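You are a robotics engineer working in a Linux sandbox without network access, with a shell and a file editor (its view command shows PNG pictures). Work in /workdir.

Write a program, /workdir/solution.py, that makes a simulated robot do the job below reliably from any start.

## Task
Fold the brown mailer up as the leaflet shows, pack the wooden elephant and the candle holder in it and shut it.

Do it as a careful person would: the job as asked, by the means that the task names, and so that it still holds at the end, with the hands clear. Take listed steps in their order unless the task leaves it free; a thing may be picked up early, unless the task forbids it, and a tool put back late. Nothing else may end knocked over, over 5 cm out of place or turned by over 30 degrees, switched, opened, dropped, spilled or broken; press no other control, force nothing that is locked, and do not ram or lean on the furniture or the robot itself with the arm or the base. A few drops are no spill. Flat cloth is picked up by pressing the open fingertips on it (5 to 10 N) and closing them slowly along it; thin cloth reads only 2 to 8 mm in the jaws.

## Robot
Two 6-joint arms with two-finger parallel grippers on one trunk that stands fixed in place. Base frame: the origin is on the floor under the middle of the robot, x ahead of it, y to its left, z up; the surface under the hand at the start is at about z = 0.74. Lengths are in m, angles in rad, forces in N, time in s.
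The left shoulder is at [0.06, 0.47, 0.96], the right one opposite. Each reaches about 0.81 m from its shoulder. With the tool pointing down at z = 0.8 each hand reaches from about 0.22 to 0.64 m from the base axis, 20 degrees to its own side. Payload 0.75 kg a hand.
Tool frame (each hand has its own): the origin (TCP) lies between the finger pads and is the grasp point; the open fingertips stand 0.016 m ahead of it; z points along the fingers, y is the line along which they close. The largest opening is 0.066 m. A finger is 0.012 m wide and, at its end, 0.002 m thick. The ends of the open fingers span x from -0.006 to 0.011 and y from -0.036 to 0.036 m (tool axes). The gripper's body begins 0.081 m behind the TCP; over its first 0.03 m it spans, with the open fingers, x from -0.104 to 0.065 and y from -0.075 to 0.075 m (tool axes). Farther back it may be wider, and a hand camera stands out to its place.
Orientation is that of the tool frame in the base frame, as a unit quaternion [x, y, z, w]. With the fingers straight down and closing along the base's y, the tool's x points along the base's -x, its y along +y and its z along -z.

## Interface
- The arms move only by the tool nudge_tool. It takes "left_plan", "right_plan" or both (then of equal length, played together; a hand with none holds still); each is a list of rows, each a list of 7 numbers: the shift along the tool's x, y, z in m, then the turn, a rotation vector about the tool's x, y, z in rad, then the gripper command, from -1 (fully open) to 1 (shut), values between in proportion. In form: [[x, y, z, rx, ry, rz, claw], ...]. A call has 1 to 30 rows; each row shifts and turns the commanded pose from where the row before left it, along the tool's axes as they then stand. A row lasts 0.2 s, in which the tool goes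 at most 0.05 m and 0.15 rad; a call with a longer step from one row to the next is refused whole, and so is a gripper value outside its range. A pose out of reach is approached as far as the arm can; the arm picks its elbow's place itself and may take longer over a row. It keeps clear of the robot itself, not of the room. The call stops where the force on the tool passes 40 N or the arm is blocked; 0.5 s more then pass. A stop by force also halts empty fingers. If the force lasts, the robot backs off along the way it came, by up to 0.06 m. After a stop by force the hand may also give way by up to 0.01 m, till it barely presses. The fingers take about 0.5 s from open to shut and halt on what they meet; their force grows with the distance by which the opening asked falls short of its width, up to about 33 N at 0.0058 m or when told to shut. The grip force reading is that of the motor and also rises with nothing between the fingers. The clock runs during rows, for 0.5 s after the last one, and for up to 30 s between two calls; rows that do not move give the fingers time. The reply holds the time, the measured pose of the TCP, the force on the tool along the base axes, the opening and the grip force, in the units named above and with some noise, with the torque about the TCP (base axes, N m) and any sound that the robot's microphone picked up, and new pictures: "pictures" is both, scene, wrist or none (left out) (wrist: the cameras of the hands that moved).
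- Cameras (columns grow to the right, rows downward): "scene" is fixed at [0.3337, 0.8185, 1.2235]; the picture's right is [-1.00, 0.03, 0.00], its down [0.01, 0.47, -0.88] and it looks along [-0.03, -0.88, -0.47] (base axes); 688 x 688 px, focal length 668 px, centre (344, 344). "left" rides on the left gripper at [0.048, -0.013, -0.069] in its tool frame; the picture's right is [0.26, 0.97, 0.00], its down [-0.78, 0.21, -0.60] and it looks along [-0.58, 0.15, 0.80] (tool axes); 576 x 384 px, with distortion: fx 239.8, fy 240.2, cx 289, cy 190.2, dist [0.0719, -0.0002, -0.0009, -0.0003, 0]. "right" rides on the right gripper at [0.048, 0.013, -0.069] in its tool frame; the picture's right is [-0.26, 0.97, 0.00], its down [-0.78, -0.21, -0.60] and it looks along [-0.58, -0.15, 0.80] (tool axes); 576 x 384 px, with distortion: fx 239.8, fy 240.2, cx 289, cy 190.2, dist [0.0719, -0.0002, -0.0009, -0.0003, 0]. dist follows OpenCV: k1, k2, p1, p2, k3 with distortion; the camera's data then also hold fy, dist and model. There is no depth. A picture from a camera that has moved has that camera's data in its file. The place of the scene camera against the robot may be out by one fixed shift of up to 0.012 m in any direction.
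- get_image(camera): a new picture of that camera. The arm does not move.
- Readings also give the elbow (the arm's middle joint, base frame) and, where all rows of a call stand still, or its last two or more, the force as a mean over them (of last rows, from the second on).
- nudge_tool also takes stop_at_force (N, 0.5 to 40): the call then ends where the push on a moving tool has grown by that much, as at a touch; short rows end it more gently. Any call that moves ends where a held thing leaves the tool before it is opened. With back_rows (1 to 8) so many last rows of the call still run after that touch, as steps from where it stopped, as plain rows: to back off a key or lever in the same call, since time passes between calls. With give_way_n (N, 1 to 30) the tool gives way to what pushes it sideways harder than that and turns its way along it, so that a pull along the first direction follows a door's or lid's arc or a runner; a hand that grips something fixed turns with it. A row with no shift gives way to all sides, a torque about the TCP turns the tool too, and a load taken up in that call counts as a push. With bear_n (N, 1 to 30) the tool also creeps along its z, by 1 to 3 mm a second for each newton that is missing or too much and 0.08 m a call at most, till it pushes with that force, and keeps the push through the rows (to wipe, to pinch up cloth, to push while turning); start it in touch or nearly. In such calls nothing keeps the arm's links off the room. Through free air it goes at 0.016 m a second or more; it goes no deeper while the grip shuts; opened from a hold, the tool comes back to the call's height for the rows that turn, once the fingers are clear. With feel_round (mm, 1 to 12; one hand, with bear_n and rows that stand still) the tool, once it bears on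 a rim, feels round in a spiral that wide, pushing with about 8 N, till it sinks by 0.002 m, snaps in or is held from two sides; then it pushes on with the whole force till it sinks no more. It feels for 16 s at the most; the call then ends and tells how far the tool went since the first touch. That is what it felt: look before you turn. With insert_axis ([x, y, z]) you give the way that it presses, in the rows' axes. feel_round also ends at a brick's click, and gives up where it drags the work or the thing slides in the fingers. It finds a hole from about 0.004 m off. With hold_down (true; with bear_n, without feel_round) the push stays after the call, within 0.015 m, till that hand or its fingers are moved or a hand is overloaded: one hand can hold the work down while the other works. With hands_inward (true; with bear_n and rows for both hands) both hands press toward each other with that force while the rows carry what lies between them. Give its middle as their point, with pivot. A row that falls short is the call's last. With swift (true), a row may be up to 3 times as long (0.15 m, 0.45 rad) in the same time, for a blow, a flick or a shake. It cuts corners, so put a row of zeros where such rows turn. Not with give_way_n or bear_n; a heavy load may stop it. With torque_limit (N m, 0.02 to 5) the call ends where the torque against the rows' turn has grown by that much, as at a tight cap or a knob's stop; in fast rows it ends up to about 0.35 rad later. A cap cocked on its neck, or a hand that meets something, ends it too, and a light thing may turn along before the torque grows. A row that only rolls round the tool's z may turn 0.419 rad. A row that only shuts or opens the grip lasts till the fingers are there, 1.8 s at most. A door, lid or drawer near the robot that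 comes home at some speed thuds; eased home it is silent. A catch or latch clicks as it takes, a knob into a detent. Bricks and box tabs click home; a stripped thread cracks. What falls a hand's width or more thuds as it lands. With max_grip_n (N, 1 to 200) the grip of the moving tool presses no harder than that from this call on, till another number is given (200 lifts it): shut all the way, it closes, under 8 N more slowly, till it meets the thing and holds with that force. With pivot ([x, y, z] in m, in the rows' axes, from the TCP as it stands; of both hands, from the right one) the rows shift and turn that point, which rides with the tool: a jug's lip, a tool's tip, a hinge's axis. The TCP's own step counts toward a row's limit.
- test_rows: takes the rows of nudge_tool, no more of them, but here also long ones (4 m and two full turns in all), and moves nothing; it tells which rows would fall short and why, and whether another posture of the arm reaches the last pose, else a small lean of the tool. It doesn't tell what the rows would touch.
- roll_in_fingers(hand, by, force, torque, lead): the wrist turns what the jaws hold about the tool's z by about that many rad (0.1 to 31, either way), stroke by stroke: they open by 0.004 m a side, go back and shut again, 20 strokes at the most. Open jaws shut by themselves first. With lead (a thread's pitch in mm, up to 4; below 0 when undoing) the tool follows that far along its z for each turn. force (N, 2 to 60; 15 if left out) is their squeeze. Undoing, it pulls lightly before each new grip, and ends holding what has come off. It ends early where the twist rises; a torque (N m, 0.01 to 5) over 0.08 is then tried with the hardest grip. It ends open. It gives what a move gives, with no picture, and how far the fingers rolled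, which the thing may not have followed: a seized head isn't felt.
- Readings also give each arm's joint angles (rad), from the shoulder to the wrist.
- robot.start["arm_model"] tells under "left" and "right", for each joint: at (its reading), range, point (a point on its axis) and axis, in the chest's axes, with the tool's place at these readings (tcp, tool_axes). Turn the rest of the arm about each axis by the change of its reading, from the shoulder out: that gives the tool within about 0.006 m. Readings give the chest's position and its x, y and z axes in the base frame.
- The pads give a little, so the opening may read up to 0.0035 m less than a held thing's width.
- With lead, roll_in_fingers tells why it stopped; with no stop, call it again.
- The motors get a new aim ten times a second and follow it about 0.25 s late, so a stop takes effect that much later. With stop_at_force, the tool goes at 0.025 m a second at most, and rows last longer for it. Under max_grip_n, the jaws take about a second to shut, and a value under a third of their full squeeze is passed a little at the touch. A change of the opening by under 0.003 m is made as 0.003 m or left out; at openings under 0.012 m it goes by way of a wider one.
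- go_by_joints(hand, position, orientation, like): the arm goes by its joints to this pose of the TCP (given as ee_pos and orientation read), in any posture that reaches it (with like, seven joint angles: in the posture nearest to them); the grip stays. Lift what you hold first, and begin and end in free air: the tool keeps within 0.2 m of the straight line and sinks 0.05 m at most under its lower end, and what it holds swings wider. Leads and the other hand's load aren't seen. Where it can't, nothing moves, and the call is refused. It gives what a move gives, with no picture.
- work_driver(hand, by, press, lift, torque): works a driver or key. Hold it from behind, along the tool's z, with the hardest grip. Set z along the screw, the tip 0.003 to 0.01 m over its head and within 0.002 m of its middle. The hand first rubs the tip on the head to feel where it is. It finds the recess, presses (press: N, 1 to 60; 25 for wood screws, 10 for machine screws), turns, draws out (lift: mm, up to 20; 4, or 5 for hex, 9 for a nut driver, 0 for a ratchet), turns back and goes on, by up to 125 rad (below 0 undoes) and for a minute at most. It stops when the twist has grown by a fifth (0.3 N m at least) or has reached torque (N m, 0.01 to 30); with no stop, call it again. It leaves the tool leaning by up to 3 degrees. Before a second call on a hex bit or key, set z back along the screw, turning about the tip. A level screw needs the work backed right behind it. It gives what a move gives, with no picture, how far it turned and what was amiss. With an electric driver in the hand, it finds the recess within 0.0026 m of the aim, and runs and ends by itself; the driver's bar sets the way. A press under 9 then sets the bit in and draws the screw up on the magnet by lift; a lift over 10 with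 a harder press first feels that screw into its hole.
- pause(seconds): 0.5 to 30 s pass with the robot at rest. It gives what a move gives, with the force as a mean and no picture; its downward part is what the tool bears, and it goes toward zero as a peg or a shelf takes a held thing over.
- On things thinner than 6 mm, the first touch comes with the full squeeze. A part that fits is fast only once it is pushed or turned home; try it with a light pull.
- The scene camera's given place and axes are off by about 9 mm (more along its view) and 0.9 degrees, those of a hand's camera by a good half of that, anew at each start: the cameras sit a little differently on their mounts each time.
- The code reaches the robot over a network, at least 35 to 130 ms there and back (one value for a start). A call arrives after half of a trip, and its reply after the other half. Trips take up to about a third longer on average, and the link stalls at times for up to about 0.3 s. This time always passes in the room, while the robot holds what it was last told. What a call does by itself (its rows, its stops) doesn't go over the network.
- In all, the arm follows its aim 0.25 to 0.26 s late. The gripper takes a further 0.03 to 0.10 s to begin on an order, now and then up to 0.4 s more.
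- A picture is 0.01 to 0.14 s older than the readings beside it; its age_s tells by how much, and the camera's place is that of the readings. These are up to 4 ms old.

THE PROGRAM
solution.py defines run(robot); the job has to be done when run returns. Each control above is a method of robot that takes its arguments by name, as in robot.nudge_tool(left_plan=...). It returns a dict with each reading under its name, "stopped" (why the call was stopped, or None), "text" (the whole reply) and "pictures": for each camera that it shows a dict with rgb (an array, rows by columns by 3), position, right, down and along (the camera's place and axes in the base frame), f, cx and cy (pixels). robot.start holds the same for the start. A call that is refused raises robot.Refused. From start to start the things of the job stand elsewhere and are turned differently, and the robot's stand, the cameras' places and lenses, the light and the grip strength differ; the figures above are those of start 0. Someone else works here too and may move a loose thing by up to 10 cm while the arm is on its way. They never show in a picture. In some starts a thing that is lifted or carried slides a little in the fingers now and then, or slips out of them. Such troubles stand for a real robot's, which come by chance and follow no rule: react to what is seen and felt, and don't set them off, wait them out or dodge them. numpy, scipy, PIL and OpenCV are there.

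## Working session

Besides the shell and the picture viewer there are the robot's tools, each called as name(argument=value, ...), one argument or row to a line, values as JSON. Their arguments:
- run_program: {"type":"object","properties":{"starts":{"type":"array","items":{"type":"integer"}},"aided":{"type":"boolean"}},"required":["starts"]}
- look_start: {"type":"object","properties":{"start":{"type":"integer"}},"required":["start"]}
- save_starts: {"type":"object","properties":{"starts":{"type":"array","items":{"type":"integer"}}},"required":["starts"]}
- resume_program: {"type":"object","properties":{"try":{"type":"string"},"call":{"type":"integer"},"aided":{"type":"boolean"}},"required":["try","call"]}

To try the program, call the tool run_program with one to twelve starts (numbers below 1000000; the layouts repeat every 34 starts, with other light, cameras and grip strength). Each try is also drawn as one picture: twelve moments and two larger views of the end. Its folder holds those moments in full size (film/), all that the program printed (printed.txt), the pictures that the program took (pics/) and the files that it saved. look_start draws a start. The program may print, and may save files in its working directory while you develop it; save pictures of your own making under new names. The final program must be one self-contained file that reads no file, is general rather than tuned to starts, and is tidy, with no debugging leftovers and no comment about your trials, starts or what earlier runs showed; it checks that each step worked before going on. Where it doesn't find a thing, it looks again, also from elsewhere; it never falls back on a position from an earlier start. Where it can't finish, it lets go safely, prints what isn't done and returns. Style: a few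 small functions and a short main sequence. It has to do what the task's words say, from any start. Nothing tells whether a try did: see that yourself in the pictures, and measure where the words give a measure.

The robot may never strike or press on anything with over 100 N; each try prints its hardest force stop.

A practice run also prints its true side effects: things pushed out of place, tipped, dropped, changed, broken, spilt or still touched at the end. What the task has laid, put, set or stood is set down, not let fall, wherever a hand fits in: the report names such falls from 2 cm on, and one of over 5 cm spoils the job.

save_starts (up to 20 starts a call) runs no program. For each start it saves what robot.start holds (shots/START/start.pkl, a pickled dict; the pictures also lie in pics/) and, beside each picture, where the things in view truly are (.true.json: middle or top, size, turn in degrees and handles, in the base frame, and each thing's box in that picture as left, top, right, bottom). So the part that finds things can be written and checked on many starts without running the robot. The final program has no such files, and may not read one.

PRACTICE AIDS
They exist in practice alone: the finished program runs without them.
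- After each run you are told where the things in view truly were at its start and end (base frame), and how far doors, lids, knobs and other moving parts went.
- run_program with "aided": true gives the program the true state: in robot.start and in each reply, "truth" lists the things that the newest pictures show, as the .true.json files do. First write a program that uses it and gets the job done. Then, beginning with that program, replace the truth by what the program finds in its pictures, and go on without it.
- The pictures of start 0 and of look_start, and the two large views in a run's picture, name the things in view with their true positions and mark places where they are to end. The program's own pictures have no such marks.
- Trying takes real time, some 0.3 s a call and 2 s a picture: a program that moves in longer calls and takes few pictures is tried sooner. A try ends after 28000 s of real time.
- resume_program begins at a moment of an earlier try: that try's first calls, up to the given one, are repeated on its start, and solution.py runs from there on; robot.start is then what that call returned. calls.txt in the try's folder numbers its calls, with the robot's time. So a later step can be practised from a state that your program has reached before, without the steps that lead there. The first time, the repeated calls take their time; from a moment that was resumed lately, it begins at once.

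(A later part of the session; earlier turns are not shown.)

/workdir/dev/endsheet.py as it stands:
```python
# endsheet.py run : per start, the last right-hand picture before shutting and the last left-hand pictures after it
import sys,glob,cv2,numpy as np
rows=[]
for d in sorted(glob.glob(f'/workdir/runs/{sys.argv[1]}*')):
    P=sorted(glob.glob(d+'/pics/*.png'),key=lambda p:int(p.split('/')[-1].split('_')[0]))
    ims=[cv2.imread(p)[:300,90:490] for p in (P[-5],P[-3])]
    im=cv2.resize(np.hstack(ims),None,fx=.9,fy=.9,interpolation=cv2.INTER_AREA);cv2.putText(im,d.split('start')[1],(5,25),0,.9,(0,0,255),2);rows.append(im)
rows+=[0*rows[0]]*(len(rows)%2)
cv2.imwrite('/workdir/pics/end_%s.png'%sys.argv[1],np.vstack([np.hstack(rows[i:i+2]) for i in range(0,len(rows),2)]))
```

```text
truly, parts that move: brown mailer right back ear turns from 90 (shut) to 0 (open) degrees: 0 at the start, -43.5 to 170.6 on the way, 89.5 at the end; brown mailer right lid wing turns from 90 (shut) to 0 (open) degrees: 0 at the start, 0 to 161.6 on the way, 94.8 at the end; brown mailer right wall top turns from 90 (shut) to 0 (open) degrees: 0 at the start, -0.3 to 99 on the way, 88.3 at the end; brown mailer right outer wall turns from 90 (shut) to 0 (open) degrees: -0 at the start, -0 to 90.5 on the way, 89.5 at the end; brown mailer right inner wall turns from 90 (shut) to 0 (open) degrees: 0 at the start, 0 to 105.8 on the way, 91 at the end; brown mailer back wall turns from 90 (shut) to 0 (open) degrees: -0 at the start, -0 to 152.7 on the way, 90.8 at the end; brown mailer left wall top turns from 90 (shut) to 0 (open) degrees: 0 at the start, -0.1 to 99 on the way, 88.9 at the end; brown mailer left inner wall turns from 90 (shut) to 0 (open) degrees: 0 at the start, 0 to 106.2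 on the way, 90.4 at the end
pack the wooden elephant: the wooden elephant is not in the fingers
The mailer is folded, packed and shut.

start 203: the program ran to its end; ended at 1351 s after 810 calls; force stops 0; side effects: none; picture: runs/125_start203/film.png
truly, at the start (base frame, m): brown mailer middle [0.295, 0.107, 0.741], turned -119.0 degrees; wooden elephant middle [0.325, 0.387, 0.748], turned -67.0 degrees; brown mailer inside top [0.299, 0.106, 0.743], turned -119.0 degrees; candle holder middle [0.323, -0.242, 0.75], turned -67.0 degrees; brown mailer right back ear middle [0.317, -0.037, 0.741], turned to 0.0 degrees (shut 90.0, open 0.0); brown mailer right outer wall middle [0.236, -0.001, 0.741], turned to -0.0 degrees (shut 90.0, open 0.0); brown mailer right wall top middle [0.22, -0.031, 0.741], turned to 0.0 degrees (shut 90.0, open 0.0); brown mailer left wall top middle [0.371, 0.246, 0.741], turned to 0.0 degrees (shut 90.0, open 0.0); brown mailer left outer wall middle [0.354, 0.216, 0.741], turned to -0.0 degrees (shut 90.0, open 0.0); brown mailer right inner wall middle [0.204, -0.06, 0.741], turned to 0.0 degrees (shut 90.0, open 0.0); brown mailer left inner wall middle [0.386, 0.275, 0.741], turned to 0.0 degrees (shut 90.0, open 0.0); brown mailer left front ear middle [0.273, 0.252, 0.741], turned to -0.0 degrees (shut 90.0, open 0.0); brown mailer back wall middle [0.374, 0.065, 0.741], turned to -0.0 degrees (shut 90.0, open 0.0); brown mailer right lid wing middle [0.402, -0.07, 0.741], turned to 0.0 degrees (shut 90.0, open 0.0); brown mailer right front ear middle [0.162, 0.048, 0.741], turned to -0.0 degrees (shut 90.0, open 0.0); brown mailer left back ear middle [0.428, 0.167, 0.741], turned to 0.0 degrees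 (shut 90.0, open 0.0)
truly, at the end (base frame, m): brown mailer middle [0.361, -0.009, 0.741], turned -94.0 degrees; brown mailer right wall top middle [0.355, -0.099, 0.803], turned to 87.8 degrees (shut 90.0, open 0.0); brown mailer left wall top middle [0.367, 0.081, 0.803], turned to 88.2 degrees (shut 90.0, open 0.0); brown mailer right inner wall middle [0.355, -0.095, 0.773], turned to 91.5 degrees (shut 90.0, open 0.0); brown mailer lid middle [0.361, -0.009, 0.8], turned to 91.5 degrees (shut 90.0, open 0.0); brown mailer left lid wing middle [0.367, 0.072, 0.778], turned to 92.3 degrees (shut 90.0, open 0.0); brown mailer left outer wall middle [0.367, 0.084, 0.772], turned to 89.5 degrees (shut 90.0, open 0.0); brown mailer left inner wall middle [0.367, 0.077, 0.773], turned to 91.1 degrees (shut 90.0, open 0.0); brown mailer back wall middle [0.419, -0.013, 0.772], turned to 90.8 degrees (shut 90.0, open 0.0); brown mailer front wall middle [0.302, -0.005, 0.772], turned to 89.4 degrees (shut 90.0, open 0.0); brown mailer tuck flap middle [0.305, -0.005, 0.771], turned to 88.1 degrees (shut 90.0, open 0.0); mailer leaflet middle [0.703, 0.089, 0.873], turned -101.0 degrees
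truly, parts that move: brown mailer right back ear turns from 90 (shut) to 0 (open) degrees: 0 at the start, -42.3 to 172 on the way, 89.5 at the end; brown mailer right outer wall turns from 90 (shut) to 0 (open) degrees: -0 at the start, -0 to 90.4 on the way, 89.6 at the end; brown mailer right wall top turns from 90 (shut) to 0 (open) degrees: 0 at the start, -0.5 to 99 on the way, 87.8 at the end; brown mailer left wall top turns from 90 (shut) to 0 (open) degrees: 0 at the start, -0.1 to 99 on the way, 88.2 at the end; brown mailer left outer wall turns from 90 (shut) to 0 (open) degrees: -0 at the start, -0 to 90.5 on the way, 89.5 at the end; brown mailer right inner wall turns from 90 (shut) to 0 (open) degrees: 0 at the start, 0 to 110.1 on the way, 91.5 at the end; brown mailer left inner wall turns from 90 (shut) to 0 (open) degrees: 0 at the start, 0 to 106.9 on the way, 91.1 at the end; brown mailer left front ear turns from 90 (shut) to 0 (open) degrees: -0 at the start, -0 to 147.9 on the way, 89.5 at the end
The mailer is folded, packed and shut.

start 204: the program ran to its end; ended at 1310 s after 785 calls; force stops 0; side effects: none; picture: runs/125_start204/film.png
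truly, at the start (base frame, m): brown mailer middle [0.241, -0.037, 0.741], turned -86.0 degrees; wooden elephant middle [0.362, 0.354, 0.748], turned 130.0 degrees; brown mailer inside top [0.245, -0.036, 0.743], turned -86.0 degrees; candle holder middle [0.347, -0.295, 0.75], turned -88.0 degrees; brown mailer left back ear middle [0.321, 0.085, 0.741], turned to 0.0 degrees (shut 90.0, open 0.0); brown mailer left lid wing middle [0.412, 0.08, 0.741], turned to 0.0 degrees (shut 90.0, open 0.0); brown mailer left outer wall middle [0.232, 0.087, 0.741], turned to -0.0 degrees (shut 90.0, open 0.0); brown mailer left wall top middle [0.23, 0.121, 0.741], turned to 0.0 degrees (shut 90.0, open 0.0); brown mailer left inner wall middle [0.228, 0.154, 0.741], turned to 0.0 degrees (shut 90.0, open 0.0); brown mailer back wall middle [0.331, -0.03, 0.741], turned to -0.0 degrees (shut 90.0, open 0.0); brown mailer right back ear middle [0.338, -0.146, 0.741], turned to 0.0 degrees (shut 90.0, open 0.0); brown mailer lid middle [0.418, -0.024, 0.741], turned to -0.0 degrees (shut 90.0, open 0.0); brown mailer right outer wall middle [0.25, -0.16, 0.741], turned to -0.0 degrees (shut 90.0, open 0.0); brown mailer right wall top middle [0.253, -0.194, 0.741], turned to 0.0 degrees (shut 90.0, open 0.0); brown mailer right inner wall middle [0.255, -0.227, 0.741], turned to 0.0 degrees (shut 90.0, open 0.0); brown mailer right lid wing middle [0.427, -0.128, 0.741], turned to 0.0 degrees (shut 90.0, open 0.0)
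truly, at the end (base frame, m): brown mailer middle [0.355, -0.008, 0.741], turned -93.0 degrees; brown mailer right wall top middle [0.351, -0.098, 0.803], turned to 87.4 degrees (shut 90.0, open 0.0); brown mailer left wall top middle [0.359, 0.082, 0.803], turned to 87.5 degrees (shut 90.0, open 0.0); brown mailer right outer wall middle [0.351, -0.101, 0.772], turned to 89.6 degrees (shut 90.0, open 0.0); brown mailer right inner wall middle [0.351, -0.094, 0.773], turned to 91.9 degrees (shut 90.0, open 0.0); brown mailer lid middle [0.356, -0.008, 0.8], turned to 91.5 degrees (shut 90.0, open 0.0); brown mailer left lid wing middle [0.36, 0.073, 0.778], turned to 92.1 degrees (shut 90.0, open 0.0); brown mailer left outer wall middle [0.36, 0.085, 0.772], turned to 89.6 degrees (shut 90.0, open 0.0); brown mailer left inner wall middle [0.359, 0.078, 0.773], turned to 91.8 degrees (shut 90.0, open 0.0); brown mailer back wall middle [0.414, -0.011, 0.772], turned to 90.8 degrees (shut 90.0, open 0.0); brown mailer front wall middle [0.296, -0.005, 0.772], turned to 89.4 degrees (shut 90.0, open 0.0); brown mailer tuck flap middle [0.299, -0.005, 0.771], turned to 88.1 degrees (shut 90.0, open 0.0)
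truly, parts that move: brown mailer left back ear turns from 90 (shut) to 0 (open) degrees: 0 at the start, -45.8 to 167.9 on the way, 89.5 at the end; brown mailer left lid wing turns from 90 (shut) to 0 (open) degrees: 0 at the start, -18.5 to 157.2 on the way, 92.1 at the end; brown mailer left outer wall turns from 90 (shut) to 0 (open) degrees: -0 at the start, -0 to 90.5 on the way, 89.6 at the end; brown mailer left wall top turns from 90 (shut) to 0 (open) degrees: 0 at the start, -0.1 to 98.9 on the way, 87.5 at the end; brown mailer left inner wall turns from 90 (shut) to 0 (open) degrees: 0 at the start, 0 to 110.3 on the way, 91.8 at the end; brown mailer back wall turns from 90 (shut) to 0 (open) degrees: -0 at the start, -0 to 153.4 on the way, 90.8 at the end; brown mailer right back ear turns from 90 (shut) to 0 (open) degrees: 0 at the start, -45.8 to 172 on the way, 89.5 at the end; brown mailer lid turns from 90 (shut) to 0 (open) degrees: -0 at the start, -0.2 to 91.5 on the way, 91.5 at the end
The mailer is folded, packed and shut.

start 205: the program ran to its end; ended at 1369 s after 806 calls; force stops 0; side effects: none; picture: runs/125_start205/film.png
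truly, at the start (base frame, m): brown mailer middle [0.308, -0.029, 0.741], turned -125.0 degrees; wooden elephant middle [0.349, 0.325, 0.748], turned -15.0 degrees; brown mailer inside top [0.311, -0.032, 0.743], turned -125.0 degrees; candle holder middle [0.335, -0.319, 0.75], turned -91.0 degrees; brown mailer left inner wall middle [0.417, 0.127, 0.741], turned to 0.0 degrees (shut 90.0, open 0.0); brown mailer left wall top middle [0.398, 0.1, 0.741], turned to 0.0 degrees (shut 90.0, open 0.0); brown mailer left front ear middle [0.302, 0.116, 0.741], turned to -0.0 degrees (shut 90.0, open 0.0); brown mailer left outer wall middle [0.379, 0.072, 0.741], turned to -0.0 degrees (shut 90.0, open 0.0); brown mailer left back ear middle [0.447, 0.015, 0.741], turned to 0.0 degrees (shut 90.0, open 0.0); brown mailer front wall middle [0.235, 0.022, 0.741], turned to 0.0 degrees (shut 90.0, open 0.0); brown mailer right back ear middle [0.314, -0.175, 0.741], turned to 0.0 degrees (shut 90.0, open 0.0); brown mailer right outer wall middle [0.237, -0.131, 0.741], turned to -0.0 degrees (shut 90.0, open 0.0); brown mailer right lid wing middle [0.394, -0.217, 0.741], turned to 0.0 degrees (shut 90.0, open 0.0); brown mailer back wall middle [0.381, -0.081, 0.741], turned to -0.0 degrees (shut 90.0, open 0.0); brown mailer right wall top middle [0.217, -0.159, 0.741], turned to 0.0 degrees (shut 90.0, open 0.0); brown mailer left lid wing middle [0.514, -0.046, 0.741], turned to 0.0 degrees (shut 90.0, open 0.0)
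truly, at the end (base frame, m): brown mailer middle [0.356, -0.006, 0.741], turned -93.0 degrees; brown mailer right wall top middle [0.351, -0.096, 0.803], turned to 87.2 degrees (shut 90.0, open 0.0); brown mailer left wall top middle [0.361, 0.084, 0.803], turned to 87.4 degrees (shut 90.0, open 0.0); brown mailer right outer wall middle [0.351, -0.099, 0.772], turned to 89.6 degrees (shut 90.0, open 0.0); brown mailer right inner wall middle [0.351, -0.092, 0.773], turned to 92.1 degrees (shut 90.0, open 0.0); brown mailer left lid wing middle [0.361, 0.074, 0.778], turned to 93.9 degrees (shut 90.0, open 0.0); brown mailer left outer wall middle [0.361, 0.087, 0.772], turned to 89.6 degrees (shut 90.0, open 0.0); brown mailer left inner wall middle [0.361, 0.08, 0.773], turned to 91.9 degrees (shut 90.0, open 0.0); brown mailer lid middle [0.357, -0.006, 0.8], turned to 91.5 degrees (shut 90.0, open 0.0); brown mailer back wall middle [0.415, -0.009, 0.772], turned to 90.8 degrees (shut 90.0, open 0.0); brown mailer tuck flap middle [0.3, -0.003, 0.771], turned to 88.1 degrees (shut 90.0, open 0.0); brown mailer front wall middle [0.297, -0.003, 0.772], turned to 89.4 degrees (shut 90.0, open 0.0)
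truly, parts that move: brown mailer left inner wall turns from 90 (shut) to 0 (open) degrees: 0 at the start, 0 to 111.6 on the way, 91.9 at the end; brown mailer left wall top turns from 90 (shut) to 0 (open) degrees: 0 at the start, -0.1 to 98.9 on the way, 87.4 at the end; brown mailer left front ear turns from 90 (shut) to 0 (open) degrees: -0 at the start, -0 to 150.1 on the way, 89.5 at the end; brown mailer left outer wall turns from 90 (shut) to 0 (open) degrees: -0 at the start, -0 to 90.4 on the way, 89.6 at the end; brown mailer left back ear turns from 90 (shut) to 0 (open) degrees: 0 at the start, -57 to 167.9 on the way, 89.5 at the end; brown mailer front wall turns from 90 (shut) to 0 (open) degrees: 0 at the start, 0 to 93.6 on the way, 89.4 at the end; brown mailer right back ear turns from 90 (shut) to 0 (open) degrees: 0 at the start, -59.2 to 172 on the way, 89.5 at the end; brown mailer right outer wall turns from 90 (shut) to 0 (open) degrees: -0 at the start, -0 to 90.4 on the way, 89.6 at the end
The mailer is folded, packed and shut.

start 206: the program ran to its end; ended at 1329 s after 756 calls; force stops 0; side effects: none; picture: runs/125_start206/film.png
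truly, at the start (base frame, m): brown mailer middle [0.241, 0.026, 0.741], turned -72.0 degrees; wooden elephant middle [0.296, 0.448, 0.748], turned 68.0 degrees; brown mailer inside top [0.245, 0.027, 0.743], turned -72.0 degrees; candle holder middle [0.331, -0.235, 0.75], turned -82.0 degrees; brown mailer left lid wing middle [0.38, 0.179, 0.741], turned to 0.0 degrees (shut 90.0, open 0.0); brown mailer right outer wall middle [0.279, -0.092, 0.741], turned to -0.0 degrees (shut 90.0, open 0.0); brown mailer right back ear middle [0.36, -0.058, 0.741], turned to 0.0 degrees (shut 90.0, open 0.0); brown mailer right wall top middle [0.289, -0.125, 0.741], turned to 0.0 degrees (shut 90.0, open 0.0); brown mailer back wall middle [0.327, 0.053, 0.741], turned to -0.0 degrees (shut 90.0, open 0.0); brown mailer left back ear middle [0.29, 0.163, 0.741], turned to 0.0 degrees (shut 90.0, open 0.0); brown mailer right front ear middle [0.192, -0.111, 0.741], turned to -0.0 degrees (shut 90.0, open 0.0); brown mailer right inner wall middle [0.299, -0.156, 0.741], turned to 0.0 degrees (shut 90.0, open 0.0); brown mailer front wall middle [0.156, -0.001, 0.741], turned to 0.0 degrees (shut 90.0, open 0.0); brown mailer right lid wing middle [0.443, -0.02, 0.741], turned to 0.0 degrees (shut 90.0, open 0.0); brown mailer tuck flap middle [0.491, 0.105, 0.741], turned to -0.0 degrees (shut 90.0, open 0.0); brown mailer lid middle [0.41, 0.079, 0.741], turned to -0.0 degrees (shut 90.0, open 0.0)
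truly, at the end (base frame, m): brown mailer middle [0.355, -0.013, 0.741], turned -94.0 degrees; brown mailer right wall top middle [0.349, -0.103, 0.803], turned to 87.7 degrees (shut 90.0, open 0.0); brown mailer left wall top middle [0.361, 0.077, 0.803], turned to 87.7 degrees (shut 90.0, open 0.0); brown mailer right inner wall middle [0.35, -0.099, 0.773], turned to 91.6 degrees (shut 90.0, open 0.0); brown mailer left lid wing middle [0.361, 0.068, 0.778], turned to 93.0 degrees (shut 90.0, open 0.0); brown mailer left outer wall middle [0.361, 0.081, 0.772], turned to 89.6 degrees (shut 90.0, open 0.0); brown mailer left inner wall middle [0.361, 0.073, 0.773], turned to 91.6 degrees (shut 90.0, open 0.0); brown mailer lid middle [0.356, -0.013, 0.8], turned to 91.5 degrees (shut 90.0, open 0.0); brown mailer back wall middle [0.414, -0.017, 0.772], turned to 90.8 degrees (shut 90.0, open 0.0); brown mailer front wall middle [0.296, -0.009, 0.772], turned to 89.4 degrees (shut 90.0, open 0.0); brown mailer tuck flap middle [0.299, -0.009, 0.771], turned to 88.1 degrees (shut 90.0, open 0.0); mailer leaflet middle [0.7, 0.121, 0.873], turned -101.0 degrees
truly, parts that move: brown mailer left lid wing turns from 90 (shut) to 0 (open) degrees: 0 at the start, -17.1 to 158.6 on the way, 93 at the end; brown mailer right outer wall turns from 90 (shut) to 0 (open) degrees: -0 at the start, -0 to 90.4 on the way, 89.6 at the end; brown mailer right back ear turns from 90 (shut) to 0 (open) degrees: 0 at the start, -54.2 to 172 on the way, 89.5 at the end; brown mailer right wall top turns from 90 (shut) to 0 (open) degrees: 0 at the start, -0.3 to 99 on the way, 87.7 at the end; brown mailer back wall turns from 90 (shut) to 0 (open) degrees: -0 at the start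, -0 to 155.8 on the way, 90.8 at the end; brown mailer left back ear turns from 90 (shut) to 0 (open) degrees: 0 at the start, -54.2 to 166.3 on the way, 89.5 at the end; brown mailer right front ear turns from 90 (shut) to 0 (open) degrees: -0 at the start, -0 to 151.1 on the way, 89.5 at the end; brown mailer right inner wall turns from 90 (shut) to 0 (open) degrees: 0 at the start, 0 to 110 on the way, 91.6 at the end
The mailer is folded, packed and shut.

start 207: the program ran to its end; ended at 1384 s after 809 calls; force stops 0; side effects: none; picture: runs/125_start207/film.png
truly, at the start (base frame, m): brown mailer middle [0.317, -0.011, 0.741], turned -65.0 degrees; wooden elephant middle [0.37, 0.319, 0.748], turned -83.0 degrees; brown mailer inside top [0.32, -0.01, 0.743], turned -65.0 degrees; candle holder middle [0.359, -0.317, 0.75], turned -75.0 degrees; brown mailer right inner wall middle [0.397, -0.185, 0.741], turned to 0.0 degrees (shut 90.0, open 0.0); brown mailer right wall top middle [0.383, -0.155, 0.741], turned to 0.0 degrees (shut 90.0, open 0.0); brown mailer right outer wall middle [0.369, -0.124, 0.741], turned to -0.0 degrees (shut 90.0, open 0.0); brown mailer right front ear middle [0.285, -0.154, 0.741], turned to -0.0 degrees (shut 90.0, open 0.0); brown mailer left back ear middle [0.348, 0.131, 0.741], turned to 0.0 degrees (shut 90.0, open 0.0); brown mailer left wall top middle [0.25, 0.132, 0.741], turned to 0.0 degrees (shut 90.0, open 0.0); brown mailer left inner wall middle [0.236, 0.162, 0.741], turned to 0.0 degrees (shut 90.0, open 0.0); brown mailer left outer wall middle [0.264, 0.101, 0.741], turned to -0.0 degrees (shut 90.0, open 0.0); brown mailer right back ear middle [0.445, -0.08, 0.741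], turned to 0.0 degrees (shut 90.0, open 0.0); brown mailer left lid wing middle [0.435, 0.159, 0.741], turned to 0.0 degrees (shut 90.0, open 0.0); brown mailer back wall middle [0.398, 0.026, 0.741], turned to -0.0 degrees (shut 90.0, open 0.0); brown mailer left front ear middle [0.188, 0.057, 0.741], turned to -0.0 degrees (shut 90.0, open 0.0)
truly, at the end (base frame, m): brown mailer middle [0.361, -0.008, 0.741], turned -94.0 degrees; brown mailer right wall top middle [0.355, -0.098, 0.803], turned to 88.4 degrees (shut 90.0, open 0.0); brown mailer left wall top middle [0.366, 0.082, 0.803], turned to 87.5 degrees (shut 90.0, open 0.0); brown mailer right inner wall middle [0.355, -0.094, 0.773], turned to 91.0 degrees (shut 90.0, open 0.0); brown mailer left lid wing middle [0.366, 0.073, 0.778], turned to 91.8 degrees (shut 90.0, open 0.0); brown mailer left outer wall middle [0.367, 0.085, 0.772], turned to 89.6 degrees (shut 90.0, open 0.0); brown mailer left inner wall middle [0.366, 0.078, 0.773], turned to 91.8 degrees (shut 90.0, open 0.0); brown mailer lid middle [0.361, -0.008, 0.8], turned to 91.5 degrees (shut 90.0, open 0.0); brown mailer back wall middle [0.419, -0.012, 0.772], turned to 90.8 degrees (shut 90.0, open 0.0); brown mailer tuck flap middle [0.304, -0.004, 0.771], turned to 88.1 degrees (shut 90.0, open 0.0); brown mailer front wall middle [0.301, -0.004, 0.772], turned to 89.4 degrees (shut 90.0, open 0.0)
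truly, parts that move: brown mailer right inner wall turns from 90 (shut) to 0 (open) degrees: 0 at the start, 0 to 110.6 on the way, 91 at the end; brown mailer right wall top turns from 90 (shut) to 0 (open) degrees: 0 at the start, -0.3 to 98.9 on the way, 88.4 at the end; brown mailer right outer wall turns from 90 (shut) to 0 (open) degrees: -0 at the start, -0 to 90.5 on the way, 89.5 at the end; brown mailer right front ear turns from 90 (shut) to 0 (open) degrees: -0 at the start, -0 to 158.2 on the way, 89.5 at the end; brown mailer left back ear turns from 90 (shut) to 0 (open) degrees: 0 at the start, -58 to 158.2 on the way, 89.5 at the end; brown mailer left wall top turns from 90 (shut) to 0 (open) degrees: 0 at the start, -0.1 to 99.1 on the way, 87.5 at the end; brown mailer left inner wall turns from 90 (shut) to 0 (open) degrees: 0 at the start, 0 to 109 on the way, 91.8 at the end; brown mailer left outer wall turns from 90 (shut) to 0 (open) degrees: -0 at the start, -0 to 90.4 on the way, 89.6 at the end
The mailer is folded, packed and shut.

start 208: the program ran to its end; ended at 1368 s after 831 calls; force stops 0; side effects: none; picture: runs/125_start208/film.png
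truly, at the start (base frame, m): brown mailer middle [0.252, 0.057, 0.741], turned -55.0 degrees; wooden elephant middle [0.3, 0.363, 0.748], turned 56.0 degrees; brown mailer inside top [0.255, 0.059, 0.743], turned -55.0 degrees; candle holder middle [0.284, -0.232, 0.75], turned -73.0 degrees; brown mailer right outer wall middle [0.322, -0.045, 0.741], turned to -0.0 degrees (shut 90.0, open 0.0); brown mailer right front ear middle [0.245, -0.089, 0.741], turned to -0.0 degrees (shut 90.0, open 0.0); brown mailer right wall top middle [0.341, -0.073, 0.741], turned to 0.0 degrees (shut 90.0, open 0.0); brown mailer right inner wall middle [0.36, -0.1, 0.741], turned to 0.0 degrees (shut 90.0, open 0.0); brown mailer front wall middle [0.178, 0.006, 0.741], turned to 0.0 degrees (shut 90.0, open 0.0); brown mailer right back ear middle [0.39, 0.012, 0.741], turned to 0.0 degrees (shut 90.0, open 0.0); brown mailer back wall middle [0.325, 0.108, 0.741], turned to -0.0 degrees (shut 90.0, open 0.0); brown mailer right lid wing middle [0.458, 0.073, 0.741], turned to 0.0 degrees (shut 90.0, open 0.0); brown mailer left outer wall middle [0.181, 0.159, 0.741], turned to -0.0 degrees (shut 90.0, open 0.0); brown mailer lid middle [0.398, 0.158, 0.741], turned to -0.0 degrees (shut 90.0, open 0.0); brown mailer tuck flap middle [0.467, 0.206, 0.741], turned to -0.0 degrees (shut 90.0, open 0.0); brown mailer left lid wing middle [0.339, 0.245, 0.741], turned to 0.0 degrees (shut 90.0, open 0.0)
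truly, at the end (base frame, m): brown mailer middle [0.36, -0.009, 0.741], turned -94.0 degrees; brown mailer right wall top middle [0.353, -0.099, 0.803], turned to 87.5 degrees (shut 90.0, open 0.0); brown mailer left wall top middle [0.366, 0.081, 0.803], turned to 87.5 degrees (shut 90.0, open 0.0); brown mailer right outer wall middle [0.353, -0.103, 0.772], turned to 89.6 degrees (shut 90.0, open 0.0); brown mailer right inner wall middle [0.353, -0.096, 0.773], turned to 91.8 degrees (shut 90.0, open 0.0); brown mailer left lid wing middle [0.366, 0.071, 0.778], turned to 93.0 degrees (shut 90.0, open 0.0); brown mailer left outer wall middle [0.367, 0.084, 0.772], turned to 89.6 degrees (shut 90.0, open 0.0); brown mailer left inner wall middle [0.366, 0.077, 0.773], turned to 91.9 degrees (shut 90.0, open 0.0); brown mailer lid middle [0.36, -0.01, 0.8], turned to 91.5 degrees (shut 90.0, open 0.0); brown mailer back wall middle [0.418, -0.014, 0.772], turned to 90.8 degrees (shut 90.0, open 0.0); brown mailer front wall middle [0.301, -0.005, 0.772], turned to 89.4 degrees (shut 90.0, open 0.0); brown mailer tuck flap middle [0.304, -0.005, 0.771], turned to 88.1 degrees (shut 90.0, open 0.0); mailer leaflet middle [0.692, 0.095, 0.873], turned -97.0 degrees
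truly, parts that move: brown mailer right outer wall turns from 90 (shut) to 0 (open) degrees: -0 at the start, -0.1 to 90.4 on the way, 89.6 at the end; brown mailer right front ear turns from 90 (shut) to 0 (open) degrees: -0 at the start, -0 to 153.7 on the way, 89.5 at the end; brown mailer right wall top turns from 90 (shut) to 0 (open) degrees: 0 at the start, -0.3 to 99.1 on the way, 87.5 at the end; brown mailer right inner wall turns from 90 (shut) to 0 (open) degrees: 0 at the start, 0 to 110.9 on the way, 91.8 at the end; brown mailer front wall turns from 90 (shut) to 0 (open) degrees: 0 at the start, 0 to 94.7 on the way, 89.4 at the end; brown mailer right back ear turns from 90 (shut) to 0 (open) degrees: 0 at the start, -46.3 to 172 on the way, 89.5 at the end; brown mailer back wall turns from 90 (shut) to 0 (open) degrees: -0 at the start, -1.6 to 153.5 on the way, 90.8 at the end; brown mailer right lid wing turns from 90 (shut) to 0 (open) degrees: 0 at the start, 0 to 160.5 on the way, 94.1 at the end
The mailer is folded, packed and shut.

start 209: the program ran to its end; ended at 1306 s after 784 calls; force stops 0; side effects: none; picture: runs/125_start209/film.png
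truly, at the start (base frame, m): brown mailer middle [0.315, -0.041, 0.741], turned -87.0 degrees; wooden elephant middle [0.385, 0.263, 0.748], turned -159.0 degrees; candle holder middle [0.342, -0.339, 0.75], turned -90.0 degrees; brown mailer left outer wall middle [0.308, 0.083, 0.741], turned to -0.0 degrees (shut 90.0, open 0.0); brown mailer left wall top middle [0.306, 0.117, 0.741], turned to 0.0 degrees (shut 90.0, open 0.0); brown mailer left back ear middle [0.397, 0.08, 0.741], turned to 0.0 degrees (shut 90.0, open 0.0); brown mailer left inner wall middle [0.304, 0.15, 0.741], turned to 0.0 degrees (shut 90.0, open 0.0); brown mailer right inner wall middle [0.325, -0.231, 0.741], turned to 0.0 degrees (shut 90.0, open 0.0); brown mailer right wall top middle [0.323, -0.198, 0.741], turned to 0.0 degrees (shut 90.0, open 0.0); brown mailer right outer wall middle [0.321, -0.164, 0.741], turned to -0.0 degrees (shut 90.0, open 0.0); brown mailer back wall middle [0.404, -0.036, 0.741], turned to -0.0 degrees (shut 90.0, open 0.0); brown mailer left lid wing middle [0.487, 0.073, 0.741], turned to 0.0 degrees (shut 90.0, open 0.0); brown mailer right back ear middle [0.409, -0.152, 0.741], turned to 0.0 degrees (shut 90.0, open 0.0); brown mailer lid middle [0.492, -0.031, 0.741], turned to -0.0 degrees (shut 90.0, open 0.0); brown mailer right lid wing middle [0.498, -0.136, 0.741], turned to 0.0 degrees (shut 90.0, open 0.0); brown mailer tuck flap middle [0.576, -0.027, 0.741], turned to -0.0 degrees (shut 90.0, open 0.0)
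truly, at the end (base frame, m): brown mailer middle [0.348, -0.01, 0.741], turned -95.0 degrees; brown mailer right wall top middle [0.34, -0.1, 0.803], turned to 88.4 degrees (shut 90.0, open 0.0); brown mailer left wall top middle [0.355, 0.079, 0.803], turned to 88.2 degrees (shut 90.0, open 0.0); brown mailer right outer wall middle [0.34, -0.104, 0.772], turned to 89.5 degrees (shut 90.0, open 0.0); brown mailer right inner wall middle [0.341, -0.097, 0.773], turned to 90.9 degrees (shut 90.0, open 0.0); brown mailer left lid wing middle [0.355, 0.069, 0.778], turned to 94.3 degrees (shut 90.0, open 0.0); brown mailer left outer wall middle [0.356, 0.083, 0.772], turned to 89.5 degrees (shut 90.0, open 0.0); brown mailer left inner wall middle [0.355, 0.076, 0.773], turned to 91.1 degrees (shut 90.0, open 0.0); brown mailer lid middle [0.349, -0.011, 0.8], turned to 91.5 degrees (shut 90.0, open 0.0); brown mailer back wall middle [0.406, -0.015, 0.772], turned to 90.8 degrees (shut 90.0, open 0.0); brown mailer tuck flap middle [0.292, -0.006, 0.771], turned to 88.1 degrees (shut 90.0, open 0.0); brown mailer front wall middle [0.289, -0.006, 0.772], turned to 89.4 degrees (shut 90.0, open 0.0)
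truly, parts that move: brown mailer left outer wall turns from 90 (shut) to 0 (open) degrees: -0 at the start, -0 to 90.5 on the way, 89.5 at the end; brown mailer left wall top turns from 90 (shut) to 0 (open) degrees: 0 at the start, -0.1 to 99.2 on the way, 88.2 at the end; brown mailer left back ear turns from 90 (shut) to 0 (open) degrees: 0 at the start, -54.6 to 167.9 on the way, 89.5 at the end; brown mailer left inner wall turns from 90 (shut) to 0 (open) degrees: 0 at the start, 0 to 109.7 on the way, 91.1 at the end; brown mailer right inner wall turns from 90 (shut) to 0 (open) degrees: 0 at the start, 0 to 110.4 on the way, 90.9 at the end; brown mailer right wall top turns from 90 (shut) to 0 (open) degrees: 0 at the start, -0.3 to 99.1 on the way, 88.4 at the end; brown mailer right outer wall turns from 90 (shut) to 0 (open) degrees: -0 at the start, -0 to 90.5 on the way, 89.5 at the end; brown mailer back wall turns from 90 (shut) to 0 (open) degrees: -0 at the start, -0 to 155.9 on the way, 90.8 at the end
The mailer is folded, packed and shut.

start 210: the program ran to its end; ended at 1292 s after 757 calls; force stops 0; side effects: none; picture: runs/125_start210/film.png
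truly, at the start (base frame, m): brown mailer middle [0.271, 0.011, 0.741], turned -117.0 degrees; wooden elephant middle [0.288, 0.389, 0.748], turned -160.0 degrees; brown mailer inside top [0.274, 0.009, 0.743], turned -117.0 degrees; candle holder middle [0.321, -0.273, 0.75], turned -97.0 degrees; brown mailer left inner wall middle [0.358, 0.181, 0.741], turned to 0.0 degrees (shut 90.0, open 0.0); brown mailer left wall top middle [0.343, 0.151, 0.741], turned to 0.0 degrees (shut 90.0, open 0.0); brown mailer left outer wall middle [0.328, 0.121, 0.741], turned to -0.0 degrees (shut 90.0, open 0.0); brown mailer left back ear middle [0.402, 0.074, 0.741], turned to 0.0 degrees (shut 90.0, open 0.0); brown mailer left front ear middle [0.246, 0.155, 0.741], turned to -0.0 degrees (shut 90.0, open 0.0); brown mailer right back ear middle [0.296, -0.133, 0.741], turned to 0.0 degrees (shut 90.0, open 0.0); brown mailer right outer wall middle [0.214, -0.099, 0.741], turned to -0.0 degrees (shut 90.0, open 0.0); brown mailer left lid wing middle [0.477, 0.022, 0.741], turned to 0.0 degrees (shut 90.0, open 0.0); brown mailer back wall middle [0.351, -0.03, 0.741], turned to -0.0 degrees (shut 90.0, open 0.0); brown mailer right wall top middle [0.199, -0.129, 0.741], turned to 0.0 degrees (shut 90.0, open 0.0); brown mailer right inner wall middle [0.183, -0.159, 0.741], turned to 0.0 degrees (shut 90.0, open 0.0); brown mailer right lid wing middle [0.382, -0.164, 0.741], turned to 0.0 degrees (shut 90.0, open 0.0)
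truly, at the end (base frame, m): brown mailer middle [0.353, -0.013, 0.741], turned -94.0 degrees; brown mailer right wall top middle [0.346, -0.103, 0.803], turned to 88.5 degrees (shut 90.0, open 0.0); brown mailer left wall top middle [0.36, 0.077, 0.803], turned to 87.3 degrees (shut 90.0, open 0.0); brown mailer right outer wall middle [0.346, -0.106, 0.772], turned to 89.5 degrees (shut 90.0, open 0.0); brown mailer right inner wall middle [0.346, -0.099, 0.773], turned to 90.8 degrees (shut 90.0, open 0.0); brown mailer lid middle [0.354, -0.013, 0.8], turned to 91.5 degrees (shut 90.0, open 0.0); brown mailer left lid wing middle [0.36, 0.067, 0.778], turned to 93.7 degrees (shut 90.0, open 0.0); brown mailer left outer wall middle [0.36, 0.081, 0.772], turned to 89.6 degrees (shut 90.0, open 0.0); brown mailer left inner wall middle [0.359, 0.073, 0.773], turned to 92.0 degrees (shut 90.0, open 0.0); brown mailer back wall middle [0.411, -0.017, 0.772], turned to 90.8 degrees (shut 90.0, open 0.0); brown mailer tuck flap middle [0.297, -0.009, 0.771], turned to 88.1 degrees (shut 90.0, open 0.0); brown mailer front wall middle [0.294, -0.008, 0.772], turned to 89.4 degrees (shut 90.0, open 0.0); mailer leaflet middle [0.699, 0.084, 0.873], turned -96.0 degrees
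truly, parts that move: brown mailer left inner wall turns from 90 (shut) to 0 (open) degrees: 0 at the start, 0 to 110 on the way, 92 at the end; brown mailer left wall top turns from 90 (shut) to 0 (open) degrees: 0 at the start, -0.1 to 93.5 on the way, 87.3 at the end; brown mailer left outer wall turns from 90 (shut) to 0 (open) degrees: -0 at the start, -0 to 90.5 on the way, 89.6 at the end; brown mailer left back ear turns from 90 (shut) to 0 (open) degrees: 0 at the start, -43.8 to 165.7 on the way, 89.5 at the end; brown mailer left front ear turns from 90 (shut) to 0 (open) degrees: -0 at the start, -0 to 149.9 on the way, 89.5 at the end; brown mailer right back ear turns from 90 (shut) to 0 (open) degrees: 0 at the start, -43.8 to 172 on the way, 89.5 at the end; brown mailer right outer wall turns from 90 (shut) to 0 (open) degrees: -0 at the start, -0 to 90.5 on the way, 89.5 at the end; brown mailer left lid wing turns from 90 (shut) to 0 (open) degrees: 0 at the start, -22.4 to 159.9 on the way, 93.7 at the end
The mailer is folded, packed and shut.

start 211: the program ran to its end; ended at 1393 s after 841 calls; force stops 0; side effects: none; picture: runs/125_start211/film.png
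truly, at the start (base frame, m): brown mailer middle [0.304, -0.154, 0.741], turned -108.0 degrees; wooden elephant middle [0.356, 0.292, 0.748], turned 174.0 degrees; brown mailer inside top [0.308, -0.155, 0.743], turned -108.0 degrees; candle holder middle [0.336, -0.397, 0.75], turned -98.0 degrees; brown mailer left wall top middle [0.354, -0.004, 0.741], turned to 0.0 degrees (shut 90.0, open 0.0); brown mailer left inner wall middle [0.364, 0.027, 0.741], turned to 0.0 degrees (shut 90.0, open 0.0); brown mailer left outer wall middle [0.343, -0.037, 0.741], turned to -0.0 degrees (shut 90.0, open 0.0); brown mailer left front ear middle [0.257, -0.016, 0.741], turned to -0.0 degrees (shut 90.0, open 0.0); brown mailer left back ear middle [0.424, -0.072, 0.741], turned to 0.0 degrees (shut 90.0, open 0.0); brown mailer front wall middle [0.219, -0.126, 0.741], turned to 0.0 degrees (shut 90.0, open 0.0); brown mailer left lid wing middle [0.506, -0.111, 0.741], turned to 0.0 degrees (shut 90.0, open 0.0); brown mailer back wall middle [0.389, -0.182, 0.741], turned to -0.0 degrees (shut 90.0, open 0.0); brown mailer right back ear middle [0.351, -0.292, 0.741], turned to 0.0 degrees (shut 90.0, open 0.0); brown mailer right lid wing middle [0.44, -0.31, 0.741], turned to 0.0 degrees (shut 90.0, open 0.0); brown mailer right inner wall middle [0.244, -0.336, 0.741], turned to 0.0 degrees (shut 90.0, open 0.0); brown mailer right wall top middle [0.254, -0.304, 0.741], turned to 0.0 degrees (shut 90.0, open 0.0)
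truly, at the end (base frame, m): brown mailer middle [0.357, -0.009, 0.741], turned -93.0 degrees; brown mailer right wall top middle [0.353, -0.099, 0.803], turned to 87.5 degrees (shut 90.0, open 0.0); brown mailer left wall top middle [0.362, 0.082, 0.803], turned to 86.9 degrees (shut 90.0, open 0.0); brown mailer right outer wall middle [0.352, -0.102, 0.772], turned to 89.6 degrees (shut 90.0, open 0.0); brown mailer right inner wall middle [0.353, -0.095, 0.773], turned to 91.8 degrees (shut 90.0, open 0.0); brown mailer lid middle [0.358, -0.009, 0.8], turned to 91.5 degrees (shut 90.0, open 0.0); brown mailer left lid wing middle [0.362, 0.071, 0.778], turned to 94.6 degrees (shut 90.0, open 0.0); brown mailer left outer wall middle [0.362, 0.085, 0.772], turned to 89.6 degrees (shut 90.0, open 0.0); brown mailer left inner wall middle [0.362, 0.078, 0.773], turned to 92.4 degrees (shut 90.0, open 0.0); brown mailer back wall middle [0.416, -0.012, 0.772], turned to 90.8 degrees (shut 90.0, open 0.0); brown mailer front wall middle [0.298, -0.006, 0.772], turned to 89.4 degrees (shut 90.0, open 0.0)
truly, parts that move: brown mailer left wall top turns from 90 (shut) to 0 (open) degrees: 0 at the start, -0.1 to 99 on the way, 86.9 at the end; brown mailer left inner wall turns from 90 (shut) to 0 (open) degrees: 0 at the start, 0 to 109.9 on the way, 92.4 at the end; brown mailer left outer wall turns from 90 (shut) to 0 (open) degrees: -0 at the start, -0 to 90.4 on the way, 89.6 at the end; brown mailer left front ear turns from 90 (shut) to 0 (open) degrees: -0 at the start, -0 to 151.9 on the way, 89.5 at the end; brown mailer left back ear turns from 90 (shut) to 0 (open) degrees: 0 at the start, -49.7 to 171.8 on the way, 89.6 at the end; brown mailer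 front wall turns from 90 (shut) to 0 (open) degrees: 0 at the start, 0 to 94.6 on the way, 89.4 at the end; brown mailer left lid wing turns from 90 (shut) to 0 (open) degrees: 0 at the start, -20.6 to 161.3 on the way, 94.6 at the end; brown mailer back wall turns from 90 (shut) to 0 (open) degrees: -0 at the start, -0 to 154.5 on the way, 90.8 at the end
pack the wooden elephant: the wooden elephant has slipped out
The mailer is folded, packed and shut.
```

```bash
cd /workdir && python dev/endsheet.py 125 && grep -c . runs/125*/printed.txt && grep -h -v "folded, packed" runs/125*/printed.txt
```

```text
runs/125_start200/printed.txt:1
runs/125_start201/printed.txt:1
runs/125_start202/printed.txt:2
runs/125_start203/printed.txt:1
runs/125_start204/printed.txt:1
runs/125_start205/printed.txt:1
runs/125_start206/printed.txt:1
runs/125_start207/printed.txt:1
runs/125_start208/printed.txt:1
runs/125_start209/printed.txt:1
runs/125_start210/printed.txt:1
runs/125_start211/printed.txt:2
pack the wooden elephant: the wooden elephant is not in the fingers
pack the wooden elephant: the wooden elephant has slipped out
```

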